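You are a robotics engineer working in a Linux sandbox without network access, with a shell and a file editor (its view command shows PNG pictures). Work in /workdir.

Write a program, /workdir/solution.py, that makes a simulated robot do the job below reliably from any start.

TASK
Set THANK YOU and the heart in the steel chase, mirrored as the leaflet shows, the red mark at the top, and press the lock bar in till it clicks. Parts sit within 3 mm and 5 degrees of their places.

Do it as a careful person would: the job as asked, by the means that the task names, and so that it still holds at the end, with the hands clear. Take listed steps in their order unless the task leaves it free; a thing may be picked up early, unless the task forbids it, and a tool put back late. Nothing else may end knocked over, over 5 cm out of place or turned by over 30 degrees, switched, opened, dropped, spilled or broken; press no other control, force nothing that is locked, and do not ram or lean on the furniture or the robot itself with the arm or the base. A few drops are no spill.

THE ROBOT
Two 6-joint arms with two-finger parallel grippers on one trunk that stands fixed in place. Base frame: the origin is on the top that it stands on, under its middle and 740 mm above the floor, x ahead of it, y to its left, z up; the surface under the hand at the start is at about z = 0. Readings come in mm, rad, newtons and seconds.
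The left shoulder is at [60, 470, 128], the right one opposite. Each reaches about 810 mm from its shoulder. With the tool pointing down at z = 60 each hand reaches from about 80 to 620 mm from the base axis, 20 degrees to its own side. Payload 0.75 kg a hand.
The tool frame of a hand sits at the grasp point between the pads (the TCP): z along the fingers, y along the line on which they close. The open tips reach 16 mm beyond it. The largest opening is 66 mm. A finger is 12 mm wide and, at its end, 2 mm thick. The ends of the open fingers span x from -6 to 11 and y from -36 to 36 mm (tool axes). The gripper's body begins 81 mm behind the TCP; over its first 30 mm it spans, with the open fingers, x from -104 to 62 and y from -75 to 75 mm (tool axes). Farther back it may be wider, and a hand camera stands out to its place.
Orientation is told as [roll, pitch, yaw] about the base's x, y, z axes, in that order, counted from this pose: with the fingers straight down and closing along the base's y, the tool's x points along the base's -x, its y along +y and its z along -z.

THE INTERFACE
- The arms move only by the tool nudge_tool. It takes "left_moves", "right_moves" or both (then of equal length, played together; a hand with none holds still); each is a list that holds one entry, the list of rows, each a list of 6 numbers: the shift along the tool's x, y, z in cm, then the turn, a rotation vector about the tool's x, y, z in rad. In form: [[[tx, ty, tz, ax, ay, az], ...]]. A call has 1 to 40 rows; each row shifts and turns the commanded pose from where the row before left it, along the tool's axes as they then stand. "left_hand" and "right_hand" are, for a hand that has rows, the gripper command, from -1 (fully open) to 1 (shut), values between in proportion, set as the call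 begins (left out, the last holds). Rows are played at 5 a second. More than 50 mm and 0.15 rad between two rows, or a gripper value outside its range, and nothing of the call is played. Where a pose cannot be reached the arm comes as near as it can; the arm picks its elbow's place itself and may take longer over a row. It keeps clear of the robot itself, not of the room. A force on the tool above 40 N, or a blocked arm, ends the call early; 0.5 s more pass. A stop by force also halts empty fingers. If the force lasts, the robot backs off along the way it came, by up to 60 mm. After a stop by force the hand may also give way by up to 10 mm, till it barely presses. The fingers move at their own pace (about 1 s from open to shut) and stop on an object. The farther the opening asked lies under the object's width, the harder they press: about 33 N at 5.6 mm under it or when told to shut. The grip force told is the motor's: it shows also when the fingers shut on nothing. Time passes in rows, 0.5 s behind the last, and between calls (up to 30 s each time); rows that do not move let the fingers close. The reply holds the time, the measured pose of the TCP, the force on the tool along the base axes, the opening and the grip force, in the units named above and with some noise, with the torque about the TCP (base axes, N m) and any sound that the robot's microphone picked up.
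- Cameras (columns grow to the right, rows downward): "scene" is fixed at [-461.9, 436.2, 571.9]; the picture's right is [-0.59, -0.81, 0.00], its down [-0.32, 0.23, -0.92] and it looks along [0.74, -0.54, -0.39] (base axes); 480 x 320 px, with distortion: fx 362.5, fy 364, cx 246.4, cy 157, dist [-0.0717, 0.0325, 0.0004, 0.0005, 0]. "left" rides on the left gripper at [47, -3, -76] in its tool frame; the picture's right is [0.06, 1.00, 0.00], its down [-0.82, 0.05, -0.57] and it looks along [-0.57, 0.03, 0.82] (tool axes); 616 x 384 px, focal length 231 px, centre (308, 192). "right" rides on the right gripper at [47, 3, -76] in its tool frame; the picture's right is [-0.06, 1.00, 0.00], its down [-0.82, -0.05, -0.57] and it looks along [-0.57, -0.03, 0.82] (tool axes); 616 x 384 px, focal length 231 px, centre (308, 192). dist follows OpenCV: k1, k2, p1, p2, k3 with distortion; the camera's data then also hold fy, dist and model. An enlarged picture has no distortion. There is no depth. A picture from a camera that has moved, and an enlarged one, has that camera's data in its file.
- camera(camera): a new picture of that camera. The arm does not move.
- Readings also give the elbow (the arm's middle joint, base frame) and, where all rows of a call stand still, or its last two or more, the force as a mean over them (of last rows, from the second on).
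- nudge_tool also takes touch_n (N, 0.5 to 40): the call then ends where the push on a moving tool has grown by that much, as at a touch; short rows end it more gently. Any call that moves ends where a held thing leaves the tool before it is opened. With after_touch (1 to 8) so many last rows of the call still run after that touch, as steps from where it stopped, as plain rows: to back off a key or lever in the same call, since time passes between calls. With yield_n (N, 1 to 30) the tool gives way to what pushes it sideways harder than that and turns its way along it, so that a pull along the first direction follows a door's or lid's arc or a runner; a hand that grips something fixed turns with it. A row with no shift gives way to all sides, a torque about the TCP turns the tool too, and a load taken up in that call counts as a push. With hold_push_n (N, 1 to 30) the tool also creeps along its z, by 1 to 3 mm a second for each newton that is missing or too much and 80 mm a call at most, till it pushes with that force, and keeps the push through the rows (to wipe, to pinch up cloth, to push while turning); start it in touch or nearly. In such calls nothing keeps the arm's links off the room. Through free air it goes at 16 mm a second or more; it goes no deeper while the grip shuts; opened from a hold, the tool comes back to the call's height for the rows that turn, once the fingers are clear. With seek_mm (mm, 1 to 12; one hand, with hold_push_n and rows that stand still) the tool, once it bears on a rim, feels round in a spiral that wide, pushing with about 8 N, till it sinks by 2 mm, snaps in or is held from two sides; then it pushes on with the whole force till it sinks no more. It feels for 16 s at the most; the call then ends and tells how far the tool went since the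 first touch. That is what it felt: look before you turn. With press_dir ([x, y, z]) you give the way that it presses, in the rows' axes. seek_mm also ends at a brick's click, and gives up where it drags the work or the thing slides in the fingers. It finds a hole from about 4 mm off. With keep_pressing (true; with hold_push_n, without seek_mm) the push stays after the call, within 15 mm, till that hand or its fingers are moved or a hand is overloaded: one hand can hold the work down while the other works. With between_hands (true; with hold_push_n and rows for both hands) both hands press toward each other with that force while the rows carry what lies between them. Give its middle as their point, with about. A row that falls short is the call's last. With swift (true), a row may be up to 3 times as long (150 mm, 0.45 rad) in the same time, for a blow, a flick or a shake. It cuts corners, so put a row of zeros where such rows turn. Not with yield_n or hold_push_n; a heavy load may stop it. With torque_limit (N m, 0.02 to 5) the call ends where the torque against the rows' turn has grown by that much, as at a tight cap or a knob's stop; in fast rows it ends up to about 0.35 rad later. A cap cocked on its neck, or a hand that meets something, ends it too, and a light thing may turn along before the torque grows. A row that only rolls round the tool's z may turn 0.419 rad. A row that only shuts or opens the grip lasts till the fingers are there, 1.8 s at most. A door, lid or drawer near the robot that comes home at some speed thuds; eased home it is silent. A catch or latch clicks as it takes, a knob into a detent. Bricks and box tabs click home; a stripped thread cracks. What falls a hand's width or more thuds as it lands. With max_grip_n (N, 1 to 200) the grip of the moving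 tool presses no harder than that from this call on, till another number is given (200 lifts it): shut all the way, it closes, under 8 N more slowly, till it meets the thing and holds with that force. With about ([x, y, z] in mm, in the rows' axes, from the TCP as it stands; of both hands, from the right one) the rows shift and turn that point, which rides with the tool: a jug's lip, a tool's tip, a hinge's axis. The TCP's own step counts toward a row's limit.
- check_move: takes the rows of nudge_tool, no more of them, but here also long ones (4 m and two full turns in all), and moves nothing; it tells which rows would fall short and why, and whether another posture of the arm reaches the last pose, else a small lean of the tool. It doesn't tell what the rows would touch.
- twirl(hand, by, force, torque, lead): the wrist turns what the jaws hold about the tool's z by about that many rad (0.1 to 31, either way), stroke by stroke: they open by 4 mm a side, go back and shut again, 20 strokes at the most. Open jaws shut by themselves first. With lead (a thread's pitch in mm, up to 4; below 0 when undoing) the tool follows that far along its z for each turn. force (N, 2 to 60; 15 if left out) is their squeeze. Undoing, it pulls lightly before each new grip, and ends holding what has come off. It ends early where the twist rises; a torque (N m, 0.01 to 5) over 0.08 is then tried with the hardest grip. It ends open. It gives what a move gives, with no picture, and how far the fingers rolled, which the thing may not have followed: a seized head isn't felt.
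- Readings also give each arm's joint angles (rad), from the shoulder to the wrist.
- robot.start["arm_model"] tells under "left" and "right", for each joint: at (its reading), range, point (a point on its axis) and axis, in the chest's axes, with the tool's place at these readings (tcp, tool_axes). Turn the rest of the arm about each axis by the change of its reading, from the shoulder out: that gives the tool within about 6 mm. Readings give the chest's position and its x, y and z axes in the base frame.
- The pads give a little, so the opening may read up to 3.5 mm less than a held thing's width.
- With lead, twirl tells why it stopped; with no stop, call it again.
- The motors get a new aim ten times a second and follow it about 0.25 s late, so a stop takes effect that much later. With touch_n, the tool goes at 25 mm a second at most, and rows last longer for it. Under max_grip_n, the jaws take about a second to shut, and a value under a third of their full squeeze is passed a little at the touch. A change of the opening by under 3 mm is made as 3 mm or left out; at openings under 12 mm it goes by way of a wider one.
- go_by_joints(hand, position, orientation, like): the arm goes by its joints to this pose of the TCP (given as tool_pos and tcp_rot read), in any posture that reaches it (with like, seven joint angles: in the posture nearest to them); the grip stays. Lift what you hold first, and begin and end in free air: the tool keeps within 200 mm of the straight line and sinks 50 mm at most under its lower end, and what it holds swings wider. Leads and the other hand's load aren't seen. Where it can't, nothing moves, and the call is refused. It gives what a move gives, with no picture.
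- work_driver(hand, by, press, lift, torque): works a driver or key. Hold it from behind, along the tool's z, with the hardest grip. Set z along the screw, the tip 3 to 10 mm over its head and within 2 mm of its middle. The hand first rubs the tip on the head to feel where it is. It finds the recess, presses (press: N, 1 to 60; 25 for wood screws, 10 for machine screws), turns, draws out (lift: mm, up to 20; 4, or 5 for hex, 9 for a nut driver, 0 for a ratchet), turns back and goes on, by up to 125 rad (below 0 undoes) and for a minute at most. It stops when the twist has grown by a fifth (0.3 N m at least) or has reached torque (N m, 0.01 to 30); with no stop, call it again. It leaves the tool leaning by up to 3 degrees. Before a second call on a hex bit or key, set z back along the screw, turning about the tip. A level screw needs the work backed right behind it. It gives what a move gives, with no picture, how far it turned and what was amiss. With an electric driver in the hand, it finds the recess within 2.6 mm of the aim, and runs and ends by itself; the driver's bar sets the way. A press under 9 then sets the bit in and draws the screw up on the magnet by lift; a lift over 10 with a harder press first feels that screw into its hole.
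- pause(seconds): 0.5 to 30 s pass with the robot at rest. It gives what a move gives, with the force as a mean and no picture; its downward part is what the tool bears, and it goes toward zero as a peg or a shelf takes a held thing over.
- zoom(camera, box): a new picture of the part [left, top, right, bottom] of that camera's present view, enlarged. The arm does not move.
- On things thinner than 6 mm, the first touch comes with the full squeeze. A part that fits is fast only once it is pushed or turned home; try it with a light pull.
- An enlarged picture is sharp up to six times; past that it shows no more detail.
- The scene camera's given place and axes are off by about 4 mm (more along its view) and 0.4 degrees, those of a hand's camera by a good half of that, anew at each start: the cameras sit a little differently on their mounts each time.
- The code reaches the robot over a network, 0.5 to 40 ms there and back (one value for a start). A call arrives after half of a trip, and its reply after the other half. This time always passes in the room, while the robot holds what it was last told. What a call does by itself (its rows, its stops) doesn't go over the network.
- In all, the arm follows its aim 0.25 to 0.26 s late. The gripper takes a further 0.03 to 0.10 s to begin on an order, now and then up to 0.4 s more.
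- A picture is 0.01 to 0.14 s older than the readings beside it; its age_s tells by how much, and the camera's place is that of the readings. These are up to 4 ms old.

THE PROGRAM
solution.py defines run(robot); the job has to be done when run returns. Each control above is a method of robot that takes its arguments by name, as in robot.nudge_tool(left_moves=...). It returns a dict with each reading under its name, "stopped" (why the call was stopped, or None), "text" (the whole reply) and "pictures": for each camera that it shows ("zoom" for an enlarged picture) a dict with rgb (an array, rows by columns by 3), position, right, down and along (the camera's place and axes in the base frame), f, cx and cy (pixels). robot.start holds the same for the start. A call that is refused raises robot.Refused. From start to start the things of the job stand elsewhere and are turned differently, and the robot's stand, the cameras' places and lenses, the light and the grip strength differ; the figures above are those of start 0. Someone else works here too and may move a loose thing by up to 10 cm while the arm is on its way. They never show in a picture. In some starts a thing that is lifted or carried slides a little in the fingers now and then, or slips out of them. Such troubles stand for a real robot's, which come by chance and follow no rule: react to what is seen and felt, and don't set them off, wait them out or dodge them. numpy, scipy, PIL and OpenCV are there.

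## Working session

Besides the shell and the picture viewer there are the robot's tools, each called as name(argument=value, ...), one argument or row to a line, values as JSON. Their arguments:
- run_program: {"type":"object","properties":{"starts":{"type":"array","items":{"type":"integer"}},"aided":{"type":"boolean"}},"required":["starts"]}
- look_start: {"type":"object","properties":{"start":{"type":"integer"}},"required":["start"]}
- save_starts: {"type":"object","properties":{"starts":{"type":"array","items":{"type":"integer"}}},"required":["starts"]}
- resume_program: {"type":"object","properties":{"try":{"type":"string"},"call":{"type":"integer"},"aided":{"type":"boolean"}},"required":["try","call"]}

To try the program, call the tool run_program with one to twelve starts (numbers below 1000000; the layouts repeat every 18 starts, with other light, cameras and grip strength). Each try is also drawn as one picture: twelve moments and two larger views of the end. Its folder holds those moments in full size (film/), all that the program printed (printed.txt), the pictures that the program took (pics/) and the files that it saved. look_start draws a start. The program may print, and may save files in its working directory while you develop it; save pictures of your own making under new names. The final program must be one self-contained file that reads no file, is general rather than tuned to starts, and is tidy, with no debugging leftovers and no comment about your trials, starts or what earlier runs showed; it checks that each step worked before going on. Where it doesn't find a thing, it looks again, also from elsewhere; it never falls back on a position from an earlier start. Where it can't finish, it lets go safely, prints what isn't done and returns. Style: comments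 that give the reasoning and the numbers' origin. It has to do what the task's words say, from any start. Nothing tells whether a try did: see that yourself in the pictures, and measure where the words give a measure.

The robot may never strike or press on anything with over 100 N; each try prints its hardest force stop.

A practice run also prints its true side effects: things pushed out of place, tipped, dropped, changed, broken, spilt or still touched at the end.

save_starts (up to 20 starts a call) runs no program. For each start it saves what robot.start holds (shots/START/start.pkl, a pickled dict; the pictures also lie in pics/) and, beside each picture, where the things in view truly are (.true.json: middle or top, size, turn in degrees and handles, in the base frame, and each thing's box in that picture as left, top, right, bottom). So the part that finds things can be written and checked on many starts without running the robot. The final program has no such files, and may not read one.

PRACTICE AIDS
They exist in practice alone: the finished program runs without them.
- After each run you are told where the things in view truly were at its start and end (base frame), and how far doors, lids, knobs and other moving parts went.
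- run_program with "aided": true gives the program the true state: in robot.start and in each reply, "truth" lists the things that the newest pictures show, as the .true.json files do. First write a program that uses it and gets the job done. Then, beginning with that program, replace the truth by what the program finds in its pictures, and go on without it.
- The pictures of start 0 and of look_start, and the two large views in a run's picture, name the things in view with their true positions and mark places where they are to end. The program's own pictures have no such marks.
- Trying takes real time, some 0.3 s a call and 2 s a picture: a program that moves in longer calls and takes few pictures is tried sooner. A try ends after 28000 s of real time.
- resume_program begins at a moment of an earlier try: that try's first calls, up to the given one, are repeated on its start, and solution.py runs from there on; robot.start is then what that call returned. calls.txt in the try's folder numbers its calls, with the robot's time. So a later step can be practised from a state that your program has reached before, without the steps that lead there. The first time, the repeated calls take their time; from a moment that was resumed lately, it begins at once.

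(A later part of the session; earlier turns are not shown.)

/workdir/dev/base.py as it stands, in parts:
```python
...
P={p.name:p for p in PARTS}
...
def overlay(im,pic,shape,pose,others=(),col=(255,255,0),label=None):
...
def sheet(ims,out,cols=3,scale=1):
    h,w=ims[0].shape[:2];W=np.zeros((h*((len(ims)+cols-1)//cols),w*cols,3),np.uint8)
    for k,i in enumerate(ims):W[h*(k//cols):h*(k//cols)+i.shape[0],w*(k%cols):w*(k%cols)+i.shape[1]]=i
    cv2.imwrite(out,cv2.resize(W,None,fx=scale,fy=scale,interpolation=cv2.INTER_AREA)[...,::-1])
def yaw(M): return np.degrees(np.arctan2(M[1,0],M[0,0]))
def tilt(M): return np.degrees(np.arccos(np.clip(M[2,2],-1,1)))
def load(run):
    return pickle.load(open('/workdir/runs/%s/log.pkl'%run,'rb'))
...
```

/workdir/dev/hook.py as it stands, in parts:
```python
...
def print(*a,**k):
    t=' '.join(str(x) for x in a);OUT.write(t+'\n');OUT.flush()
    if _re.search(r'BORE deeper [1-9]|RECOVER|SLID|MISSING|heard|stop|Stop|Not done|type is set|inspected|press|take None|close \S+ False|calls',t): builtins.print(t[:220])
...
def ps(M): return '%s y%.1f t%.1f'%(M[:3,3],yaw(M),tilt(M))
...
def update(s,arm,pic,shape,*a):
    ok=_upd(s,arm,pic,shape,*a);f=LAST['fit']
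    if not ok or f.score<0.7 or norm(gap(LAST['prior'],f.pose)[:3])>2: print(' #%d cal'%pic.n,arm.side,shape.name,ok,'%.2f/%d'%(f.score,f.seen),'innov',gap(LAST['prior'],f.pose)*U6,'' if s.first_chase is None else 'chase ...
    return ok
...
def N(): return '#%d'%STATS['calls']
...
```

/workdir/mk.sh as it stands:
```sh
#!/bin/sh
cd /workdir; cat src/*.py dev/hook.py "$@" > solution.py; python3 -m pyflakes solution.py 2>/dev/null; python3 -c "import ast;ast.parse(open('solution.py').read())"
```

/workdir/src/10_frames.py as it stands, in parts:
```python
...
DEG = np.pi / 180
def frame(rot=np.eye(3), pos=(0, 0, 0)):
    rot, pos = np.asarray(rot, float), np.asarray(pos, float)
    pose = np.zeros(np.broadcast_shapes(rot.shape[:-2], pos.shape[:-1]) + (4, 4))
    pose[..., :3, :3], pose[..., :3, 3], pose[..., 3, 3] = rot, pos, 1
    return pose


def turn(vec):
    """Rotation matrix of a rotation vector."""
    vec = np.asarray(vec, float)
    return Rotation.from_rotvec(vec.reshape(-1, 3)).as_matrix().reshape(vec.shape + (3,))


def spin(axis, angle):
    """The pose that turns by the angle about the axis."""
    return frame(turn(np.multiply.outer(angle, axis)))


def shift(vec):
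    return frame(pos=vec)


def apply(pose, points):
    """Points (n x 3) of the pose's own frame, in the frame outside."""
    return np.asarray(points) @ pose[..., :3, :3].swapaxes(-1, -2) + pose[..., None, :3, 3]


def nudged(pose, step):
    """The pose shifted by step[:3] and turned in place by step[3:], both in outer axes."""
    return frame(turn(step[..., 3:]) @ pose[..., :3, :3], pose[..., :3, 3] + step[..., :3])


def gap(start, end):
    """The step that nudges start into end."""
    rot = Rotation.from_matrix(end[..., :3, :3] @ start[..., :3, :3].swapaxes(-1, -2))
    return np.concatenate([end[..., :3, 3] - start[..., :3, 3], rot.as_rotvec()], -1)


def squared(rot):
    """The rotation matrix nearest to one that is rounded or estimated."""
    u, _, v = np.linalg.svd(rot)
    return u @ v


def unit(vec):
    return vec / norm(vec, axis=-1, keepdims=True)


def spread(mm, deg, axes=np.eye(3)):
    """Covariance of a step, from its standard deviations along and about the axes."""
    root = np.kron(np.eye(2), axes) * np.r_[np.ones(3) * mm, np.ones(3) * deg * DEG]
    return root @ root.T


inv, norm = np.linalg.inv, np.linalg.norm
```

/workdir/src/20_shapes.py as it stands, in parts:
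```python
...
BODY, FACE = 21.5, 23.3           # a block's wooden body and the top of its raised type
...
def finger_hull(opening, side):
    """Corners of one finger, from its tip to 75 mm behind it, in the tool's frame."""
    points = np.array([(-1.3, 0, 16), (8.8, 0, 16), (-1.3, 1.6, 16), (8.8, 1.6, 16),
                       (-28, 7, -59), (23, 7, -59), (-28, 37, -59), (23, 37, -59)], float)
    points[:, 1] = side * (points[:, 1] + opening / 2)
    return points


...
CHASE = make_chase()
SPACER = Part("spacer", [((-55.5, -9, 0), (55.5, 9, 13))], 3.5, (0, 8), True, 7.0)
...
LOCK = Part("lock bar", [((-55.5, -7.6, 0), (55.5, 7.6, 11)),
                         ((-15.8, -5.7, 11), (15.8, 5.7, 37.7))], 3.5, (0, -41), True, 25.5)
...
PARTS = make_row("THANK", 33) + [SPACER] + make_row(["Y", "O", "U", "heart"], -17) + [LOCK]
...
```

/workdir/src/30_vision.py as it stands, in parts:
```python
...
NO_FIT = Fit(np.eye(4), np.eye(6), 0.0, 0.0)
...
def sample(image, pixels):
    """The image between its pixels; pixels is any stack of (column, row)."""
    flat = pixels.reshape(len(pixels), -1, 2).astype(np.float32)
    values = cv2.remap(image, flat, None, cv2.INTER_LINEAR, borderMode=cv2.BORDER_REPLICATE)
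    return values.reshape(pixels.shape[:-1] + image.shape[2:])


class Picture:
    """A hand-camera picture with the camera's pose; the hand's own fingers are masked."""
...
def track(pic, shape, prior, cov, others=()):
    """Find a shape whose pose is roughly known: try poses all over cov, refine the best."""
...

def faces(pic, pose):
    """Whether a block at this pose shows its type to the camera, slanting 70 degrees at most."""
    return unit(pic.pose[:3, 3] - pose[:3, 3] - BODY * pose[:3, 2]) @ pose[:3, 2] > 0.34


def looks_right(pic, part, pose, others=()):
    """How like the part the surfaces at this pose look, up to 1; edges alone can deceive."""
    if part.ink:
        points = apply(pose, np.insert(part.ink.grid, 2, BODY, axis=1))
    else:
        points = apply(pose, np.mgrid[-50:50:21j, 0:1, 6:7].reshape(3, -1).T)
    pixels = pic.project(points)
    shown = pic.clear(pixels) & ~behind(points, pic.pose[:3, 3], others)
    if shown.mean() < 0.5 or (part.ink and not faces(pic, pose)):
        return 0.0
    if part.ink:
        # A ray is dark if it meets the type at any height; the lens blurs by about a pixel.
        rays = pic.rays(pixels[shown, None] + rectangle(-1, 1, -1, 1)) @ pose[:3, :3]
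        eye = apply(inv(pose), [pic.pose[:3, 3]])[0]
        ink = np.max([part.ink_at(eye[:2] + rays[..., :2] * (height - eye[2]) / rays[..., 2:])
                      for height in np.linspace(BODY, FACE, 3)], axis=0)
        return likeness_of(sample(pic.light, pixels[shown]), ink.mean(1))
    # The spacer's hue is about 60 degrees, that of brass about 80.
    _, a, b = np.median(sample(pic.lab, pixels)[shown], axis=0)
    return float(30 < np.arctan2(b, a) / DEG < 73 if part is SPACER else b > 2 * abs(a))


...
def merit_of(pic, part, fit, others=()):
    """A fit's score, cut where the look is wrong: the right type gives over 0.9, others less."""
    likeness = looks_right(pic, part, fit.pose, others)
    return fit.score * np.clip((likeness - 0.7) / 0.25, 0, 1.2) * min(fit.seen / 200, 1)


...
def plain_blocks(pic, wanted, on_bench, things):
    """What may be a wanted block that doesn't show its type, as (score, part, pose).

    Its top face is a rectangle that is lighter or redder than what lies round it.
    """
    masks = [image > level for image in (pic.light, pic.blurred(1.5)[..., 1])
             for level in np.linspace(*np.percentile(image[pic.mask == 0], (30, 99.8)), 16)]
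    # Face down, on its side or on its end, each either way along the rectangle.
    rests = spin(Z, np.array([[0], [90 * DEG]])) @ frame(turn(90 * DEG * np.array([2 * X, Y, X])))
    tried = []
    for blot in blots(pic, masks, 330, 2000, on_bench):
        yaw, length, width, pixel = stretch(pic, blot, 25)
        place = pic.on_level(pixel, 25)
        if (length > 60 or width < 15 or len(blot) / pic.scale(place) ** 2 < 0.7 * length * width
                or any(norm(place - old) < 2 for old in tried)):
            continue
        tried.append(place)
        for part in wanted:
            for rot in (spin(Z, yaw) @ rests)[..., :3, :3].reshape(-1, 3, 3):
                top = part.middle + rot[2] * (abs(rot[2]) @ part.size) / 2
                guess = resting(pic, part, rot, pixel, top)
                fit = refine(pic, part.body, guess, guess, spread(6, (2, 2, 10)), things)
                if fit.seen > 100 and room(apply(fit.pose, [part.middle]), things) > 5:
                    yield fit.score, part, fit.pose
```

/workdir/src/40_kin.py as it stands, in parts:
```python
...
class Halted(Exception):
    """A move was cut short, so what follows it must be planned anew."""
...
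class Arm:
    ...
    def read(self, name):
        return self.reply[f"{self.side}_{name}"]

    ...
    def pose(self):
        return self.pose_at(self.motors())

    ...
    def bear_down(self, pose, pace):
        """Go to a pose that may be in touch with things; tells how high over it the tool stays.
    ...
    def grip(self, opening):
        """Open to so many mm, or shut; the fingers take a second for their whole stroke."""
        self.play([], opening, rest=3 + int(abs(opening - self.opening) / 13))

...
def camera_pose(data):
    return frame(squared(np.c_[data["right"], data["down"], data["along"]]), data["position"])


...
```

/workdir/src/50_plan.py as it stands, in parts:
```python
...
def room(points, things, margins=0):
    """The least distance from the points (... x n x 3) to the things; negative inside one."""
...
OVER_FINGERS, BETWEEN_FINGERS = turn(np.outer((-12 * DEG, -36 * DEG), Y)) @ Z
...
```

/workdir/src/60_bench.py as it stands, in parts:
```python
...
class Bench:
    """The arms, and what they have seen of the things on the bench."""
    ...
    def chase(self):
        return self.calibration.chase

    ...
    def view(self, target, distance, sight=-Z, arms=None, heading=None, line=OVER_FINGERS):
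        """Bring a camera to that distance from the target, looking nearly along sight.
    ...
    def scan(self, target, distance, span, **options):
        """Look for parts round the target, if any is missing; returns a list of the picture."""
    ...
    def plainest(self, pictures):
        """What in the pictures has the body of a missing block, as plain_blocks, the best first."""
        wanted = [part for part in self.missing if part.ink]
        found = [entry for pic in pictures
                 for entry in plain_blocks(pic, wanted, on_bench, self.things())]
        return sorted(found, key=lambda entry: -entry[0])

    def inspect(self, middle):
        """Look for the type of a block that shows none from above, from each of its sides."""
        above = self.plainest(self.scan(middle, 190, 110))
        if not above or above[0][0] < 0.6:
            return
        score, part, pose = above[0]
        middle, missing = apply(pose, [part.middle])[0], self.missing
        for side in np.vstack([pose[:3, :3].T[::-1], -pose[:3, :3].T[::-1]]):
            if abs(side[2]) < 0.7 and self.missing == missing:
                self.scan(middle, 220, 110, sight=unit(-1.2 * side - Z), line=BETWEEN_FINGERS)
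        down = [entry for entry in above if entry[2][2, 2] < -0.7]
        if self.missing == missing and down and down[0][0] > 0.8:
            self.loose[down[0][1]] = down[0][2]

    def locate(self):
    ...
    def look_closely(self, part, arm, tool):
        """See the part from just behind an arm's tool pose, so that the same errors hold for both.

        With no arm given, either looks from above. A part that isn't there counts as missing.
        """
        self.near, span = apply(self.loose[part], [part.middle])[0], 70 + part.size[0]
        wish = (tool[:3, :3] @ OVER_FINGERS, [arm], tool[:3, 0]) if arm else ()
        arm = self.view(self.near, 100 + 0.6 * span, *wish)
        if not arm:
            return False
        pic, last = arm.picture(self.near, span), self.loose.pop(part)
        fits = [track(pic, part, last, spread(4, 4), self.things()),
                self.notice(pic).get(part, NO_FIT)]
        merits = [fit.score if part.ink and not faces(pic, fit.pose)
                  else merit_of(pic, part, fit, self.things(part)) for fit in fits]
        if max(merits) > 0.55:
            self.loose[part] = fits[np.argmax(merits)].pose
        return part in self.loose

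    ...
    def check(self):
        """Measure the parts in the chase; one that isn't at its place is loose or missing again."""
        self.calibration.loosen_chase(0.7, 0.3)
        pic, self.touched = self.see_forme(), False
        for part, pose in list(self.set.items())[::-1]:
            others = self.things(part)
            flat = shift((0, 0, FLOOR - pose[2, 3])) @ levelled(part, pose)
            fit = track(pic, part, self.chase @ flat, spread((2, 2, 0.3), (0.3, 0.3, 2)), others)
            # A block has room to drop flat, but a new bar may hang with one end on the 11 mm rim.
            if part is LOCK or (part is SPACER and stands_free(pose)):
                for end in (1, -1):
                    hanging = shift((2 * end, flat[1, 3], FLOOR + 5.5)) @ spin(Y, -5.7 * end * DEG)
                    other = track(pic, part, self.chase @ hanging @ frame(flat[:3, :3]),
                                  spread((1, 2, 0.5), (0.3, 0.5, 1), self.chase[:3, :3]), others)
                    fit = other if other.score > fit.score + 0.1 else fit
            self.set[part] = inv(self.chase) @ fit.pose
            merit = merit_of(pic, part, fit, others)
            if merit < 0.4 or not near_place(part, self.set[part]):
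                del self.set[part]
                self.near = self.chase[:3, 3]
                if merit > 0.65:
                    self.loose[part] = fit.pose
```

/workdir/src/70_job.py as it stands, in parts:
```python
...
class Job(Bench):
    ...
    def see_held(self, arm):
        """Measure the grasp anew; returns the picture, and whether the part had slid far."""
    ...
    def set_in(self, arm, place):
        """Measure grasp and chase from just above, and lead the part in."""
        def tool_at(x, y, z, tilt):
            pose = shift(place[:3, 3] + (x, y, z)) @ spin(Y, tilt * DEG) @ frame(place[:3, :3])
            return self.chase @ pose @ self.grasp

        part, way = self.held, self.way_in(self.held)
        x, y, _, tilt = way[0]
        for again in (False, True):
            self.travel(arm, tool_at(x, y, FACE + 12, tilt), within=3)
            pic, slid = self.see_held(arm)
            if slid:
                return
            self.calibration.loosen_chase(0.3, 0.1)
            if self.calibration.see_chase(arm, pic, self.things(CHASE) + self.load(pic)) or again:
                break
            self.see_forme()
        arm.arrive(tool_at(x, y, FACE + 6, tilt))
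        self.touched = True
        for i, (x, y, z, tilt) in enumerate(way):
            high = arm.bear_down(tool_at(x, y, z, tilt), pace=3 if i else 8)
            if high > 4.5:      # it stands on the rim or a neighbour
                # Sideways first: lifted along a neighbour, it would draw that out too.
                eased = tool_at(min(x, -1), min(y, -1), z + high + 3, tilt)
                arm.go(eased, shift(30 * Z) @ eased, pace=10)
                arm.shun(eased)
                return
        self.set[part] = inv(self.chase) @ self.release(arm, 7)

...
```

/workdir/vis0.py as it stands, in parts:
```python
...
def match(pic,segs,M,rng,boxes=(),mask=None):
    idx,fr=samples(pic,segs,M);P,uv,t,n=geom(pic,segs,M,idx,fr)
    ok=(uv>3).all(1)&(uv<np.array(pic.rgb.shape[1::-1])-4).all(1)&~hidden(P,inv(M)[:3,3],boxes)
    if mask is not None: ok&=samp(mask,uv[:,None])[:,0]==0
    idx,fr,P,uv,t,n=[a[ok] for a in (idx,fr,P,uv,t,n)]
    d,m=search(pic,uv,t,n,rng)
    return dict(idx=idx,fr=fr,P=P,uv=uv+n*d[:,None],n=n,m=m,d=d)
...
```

```bash
cd /workdir && python - <<'E'
import re
def sub(path,old,new):
    s=open(path).read();assert s.count(old)==1,(path,old,s.count(old));open(path,'w').write(s.replace(old,new))
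sub('src/30_vision.py','''def faces(pic, pose):
    """Whether a block at this pose shows its type to the camera, slanting 70 degrees at most."""
    return unit(pic.pose[:3, 3] - pose[:3, 3] - BODY * pose[:3, 2]) @ pose[:3, 2] > 0.34


def looks_right(pic, part, pose, others=()):
    """How like the part the surfaces at this pose look, up to 1; edges alone can deceive."""
''','''def faces(pic, pose):
    """Whether a block at this pose turns its type to the camera, slanting 70 degrees at most."""
    return unit(pic.pose[:3, 3] - pose[:3, 3] - BODY * pose[:3, 2]) @ pose[:3, 2] > 0.34


def looks_right(pic, part, pose, others=(), hidden=0.0):
    """How like the part the surfaces at this pose look, up to 1; edges alone can deceive.

    hidden is the answer where less than half of them is in view.
    """
''')
sub('src/30_vision.py','''(part.ink and not faces(pic, pose)):
        return 0.0''','''(part.ink and not faces(pic, pose)):
        return hidden''')
sub('src/30_vision.py','''                if fit.seen > 100 and room(apply(fit.pose, [part.middle]), things) > 5:
                    yield fit.score, part, fit.pose
''','''                if fit.seen > 100 and room(apply(fit.pose, [part.middle]), things) > 5:
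                    yield fit.score, part, fit.pose


def ways_round(part, pose):
    """The four poses in which the block's body fills the same space."""
    halves = frame(turn(np.pi * np.eye(4, 3, -1)))
    return pose @ shift(BODY / 2 * Z) @ halves @ shift(-BODY / 2 * Z)


def support(pictures, part, pose, others):
    """How well the pictures bear out a block's pose; a hidden type counts half as much as a match."""
    fits = [track(pic, part, pose, spread(2, 2), others) for pic in pictures]
    return sum(fit.score + looks_right(pic, part, fit.pose, others, hidden=0.5)
               for pic, fit in zip(pictures, fits))
''')
E
cat > dev/t_100b.py <<'E'
exec(open('/workdir/dev/base.py').read())
import json
def rd(path):
    d=json.load(open(path[:-3]+'json'));d['rgb']=cv2.imread(path)[...,::-1].copy();return d
mounts=[frame(squared(np.c_[[-0.06*s,1,0],[-0.82,-0.05*s,-0.57],[-0.57,-0.03*s,0.82]]),(47,3*s,-76)) for s in (1,-1)]
ch=shift((285,-1,9))@spin(Z,-90*DEG)
things=[(CHASE,ch)]+[(p,ch@shift((1 if p.name!='U' else -2,0.5,0))@p.places[0]) for p in PARTS[:9]]
pics=[];ims=[]
for n in (396,399,401,404,406):
    d=rd('runs/024_start100/pics/%d_zoom.png'%n);cam=camera_pose(d)
    best=NO_FIT
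    pic=Picture(d,None,cam,[apply(cam@inv(mounts[0]),finger_hull(66,s)) for s in (1,-1)])
    for k in range(40):
        r=np.random.default_rng(k).normal(size=6)*[6,6,4,.03,.03,.03]
        f=track(pic,CHASE,nudged(ch,r),spread(5,3),things[1:])
        if f.score>best.score:best=f
    pic.pose=ch@inv(best.pose)@cam;pic.rgb=d['rgb'];print(n,best.score,gap(ch,best.pose))
    pics.append(pic)
above=sorted(plain_blocks(pics[0],[P['heart']],on_bench,things),key=lambda e:-e[0])
for s,p,m in above[:8]:print('%.2f'%s,apply(m,[p.middle])[0],yaw(m),tilt(m))
t=time.time();R=[]
for s,p,m in above[:3]:
    for w in ways_round(p,m):
        R.append((support(pics,p,w,things),w));print('%.2f sup %.2f'%(s,R[-1][0]),w[:3,2],w[:3,1],[round(float(looks_right(q,p,track(q,p,w,spread(2,2),things).pose,things,-9)),2) for q in pics])
print(time.time()-t)
w=max(R,key=lambda e:e[0])[1]
sheet([overlay(overlay(q.rgb.copy(),q,CHASE,ch,things[1:],(0,255,255)),q,P['heart'],w,things) for q in pics],'/tmp/m.png',3,0.85)
E
python dev/t_100b.py
```

```text
396 0.9699248 [  0.04 -10.74  -3.9   -0.01   0.01  -0.03]
399 0.743955 [-10.86   1.84   8.21  -0.02   0.02   0.03]
401 0.80687684 [ -0.45   6.85 -20.58  -0.02  -0.    -0.01]
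404 0.7577423 [-0.08 -5.85 -4.9  -0.01  0.03 -0.04]
406 0.79357463 [-2.88 -7.24  3.13 -0.02  0.02 -0.02]
0.91 [260.89  40.65  38.02] 158.01087568540615 89.87628475454858
0.64 [256.01  40.32  35.9 ] 157.1768839860374 89.84100182884585
0.35 [254.49  37.74  25.98] 134.26106931743573 89.94037163476854
0.28 [261.83  40.38  23.49] 0.23012052412166517 89.94911712998719
0.25 [252.25  38.38  20.42] -174.41198289643364 89.9625632974913
0.24 [260.61  31.62  20.5 ] 94.65797287333483 90.0411708704452
0.23 [261.36  38.32  25.13] 123.62221145737581 90.02696245999687
0.21 [261.49  33.81  26.14] -118.96002011082074 90.01895090613593
0.91 sup 5.64 [-0.09  1.    0.  ] [-1.   -0.09  0.  ] [-9.0, 0.07, -9.0, -9.0, -9.0]
0.91 sup 5.10 [ 0.09 -1.   -0.  ] [ 1.    0.09 -0.  ] [-9.0, -9.0, -9.0, 0.2, -9.0]
0.91 sup 4.86 [ 0.09 -1.   -0.  ] [-1.   -0.09  0.  ] [-9.0, -9.0, -9.0, -0.05, -9.0]
0.91 sup 6.06 [-0.09  1.    0.  ] [ 1.    0.09 -0.  ] [-9.0, 0.47, -9.0, -9.0, -9.0]
0.64 sup 5.36 [-0.09  1.    0.  ] [-1.   -0.09  0.01] [-9.0, 0.11, -9.0, -9.0, -9.0]
0.64 sup 5.02 [ 0.09 -1.   -0.  ] [ 1.    0.09 -0.01] [-9.0, -9.0, -9.0, 0.2, -9.0]
0.64 sup 4.74 [ 0.09 -1.   -0.  ] [-1.   -0.09  0.01] [-9.0, -9.0, -9.0, -0.04, -9.0]
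0.64 sup 5.03 [-0.09  1.    0.  ] [ 1.    0.09 -0.01] [-9.0, -0.22, -9.0, -9.0, -9.0]
0.35 sup 3.83 [-1.   -0.08  0.  ] [ 0.08 -1.   -0.  ] [-9.0, -9.0, -0.02, -9.0, -9.0]
0.35 sup 3.66 [ 1.    0.08 -0.  ] [-0.08  1.    0.  ] [-9.0, -9.0, -9.0, -9.0, -0.27]
0.35 sup 3.97 [ 1.    0.08 -0.  ] [ 0.08 -1.   -0.  ] [-9.0, -9.0, -9.0, -9.0, 0.03]
0.35 sup 4.28 [-1.   -0.08  0.  ] [-0.08  1.    0.  ] [-9.0, -9.0, 0.43, -9.0, -9.0]
12.497539520263672
```

View /tmp/m.png

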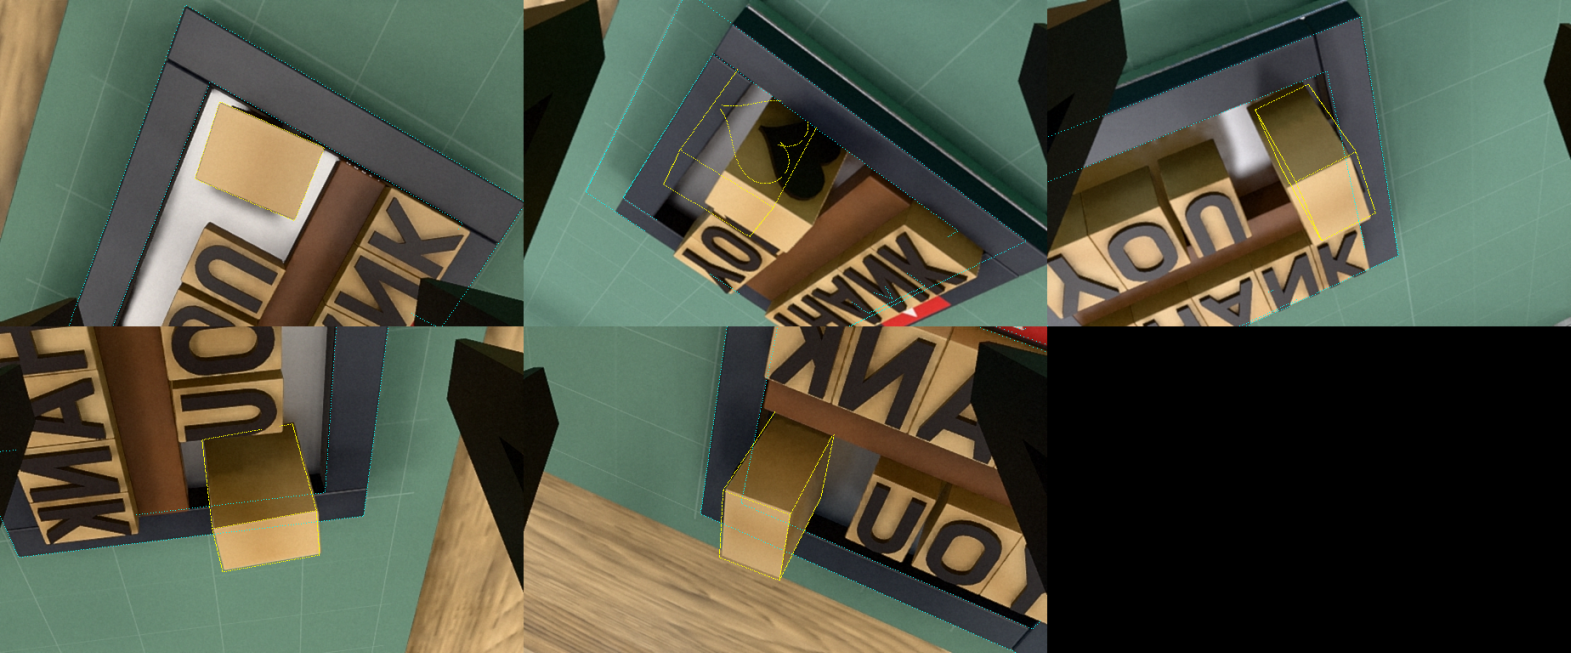

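```bash
cd /workdir && python - <<'E'
def sub(path,old,new):
    s=open(path).read();assert s.count(old)==1,(path,old,s.count(old));open(path,'w').write(s.replace(old,new))
sub('src/30_vision.py','''    """How well the pictures bear out a block's pose; a hidden type counts half as much as a match."""''',
 '''    """How well the pictures bear out a block's pose; a hidden type counts as half a match."""''')
sub('src/60_bench.py','''        """Look for the type of a block that shows none from above, from each of its sides."""
        above = self.plainest(self.scan(middle, 190, 110))
''','''        """Look for the type of a block that shows none from above, from each of its sides.

        It may lie underneath, or behind a wall or a neighbour: then the body has to do.
        """
        pictures = self.scan(middle, 190, 110)
        above = self.plainest(pictures)
''')
sub('src/60_bench.py','''                self.scan(middle, 220, 110, sight=unit(-1.2 * side - Z), line=BETWEEN_FINGERS)
        down = [entry for entry in above if entry[2][2, 2] < -0.7]
        if self.missing == missing and down and down[0][0] > 0.8:
            self.loose[down[0][1]] = down[0][2]
''','''                pictures += self.scan(middle, 220, 110, sight=unit(-1.2 * side - Z),
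                                      line=BETWEEN_FINGERS)
        ways = [(part, way) for score, part, pose in above[:4] if score > 0.8
                for way in ways_round(part, pose)]
        if ways and self.missing == missing:
            part, pose = max(ways, key=lambda way: support(pictures, *way, self.things()))
            self.loose[part] = pose
''')
sub('src/60_bench.py','''        merits = [fit.score if part.ink and not faces(pic, fit.pose)
                  else merit_of(pic, part, fit, self.things(part)) for fit in fits]
''','''        others = self.things(part)
        merits = [fit.score if part.ink and looks_right(pic, part, fit.pose, others, None) is None
                  else merit_of(pic, part, fit, others) for fit in fits]
''')
sub('src/70_job.py','''            high = arm.bear_down(tool_at(x, y, z, tilt), pace=3 if i else 8)
            if high > 4.5:      # it stands on the rim or a neighbour
''','''            if arm.bear_down(tool_at(x, y, z, tilt), pace=3 if i else 8) > 4.5:
                self.see_held(arm)      # it may only have slid down in the fingers
            high = gap(tool_at(x, y, z, tilt), arm.pose)[2]
            if high > 4.5:              # it stands on the rim or a neighbour
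''')
sub('src/30_vision.py','def ways_round(part, pose):\n    """The four poses in which the block\'s body','def ways_round(pose):\n    """The four poses in which a block\'s body')
sub('src/60_bench.py','ways_round(part, pose)','ways_round(pose)')
E
cat > dev/fault5.py <<'E'

# fault injection: parts are let go over the chase, a little off their places
import random
RND=random.Random();DROPS={}
_tv=Bench.travel
def travel(s,arm,goal,**k):
    if not DROPS:
        RND.seed(int(arm.robot.start['right_tool_pos'][0]*10))
        DROPS.update({p:1 for p in RND.sample(PARTS[:5],1)+RND.sample(PARTS[6:10],2)})
        DROPS[RND.choice((SPACER,LOCK))]=RND.random()<0.6
    if s.held and DROPS.get(s.held) and norm(goal[:2,3]-s.chase[:2,3])<70:
        DROPS[s.held]=0
        mid=shift((RND.uniform(-22,22),RND.uniform(-22,22),RND.uniform(0,15)))@goal
        _tv(s,arm,mid,within=5)
        print(N(),'FAULT stop drop',s.held.name,ps(arm.pose@inv(s.grasp)))
        arm.grip(arm.opening+8);arm.grip(0);raise Halted('dev drop')
    _tv(s,arm,goal,**k)
Bench.travel=travel
E
sed -i 's/STATS\[.pics.\]>360 or STATS\[.calls.\]>1300/STATS["pics"]>450 or STATS["calls"]>1500/' dev/hook.py
./mk.sh dev/fault5.py
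```

```text
(no output)
```

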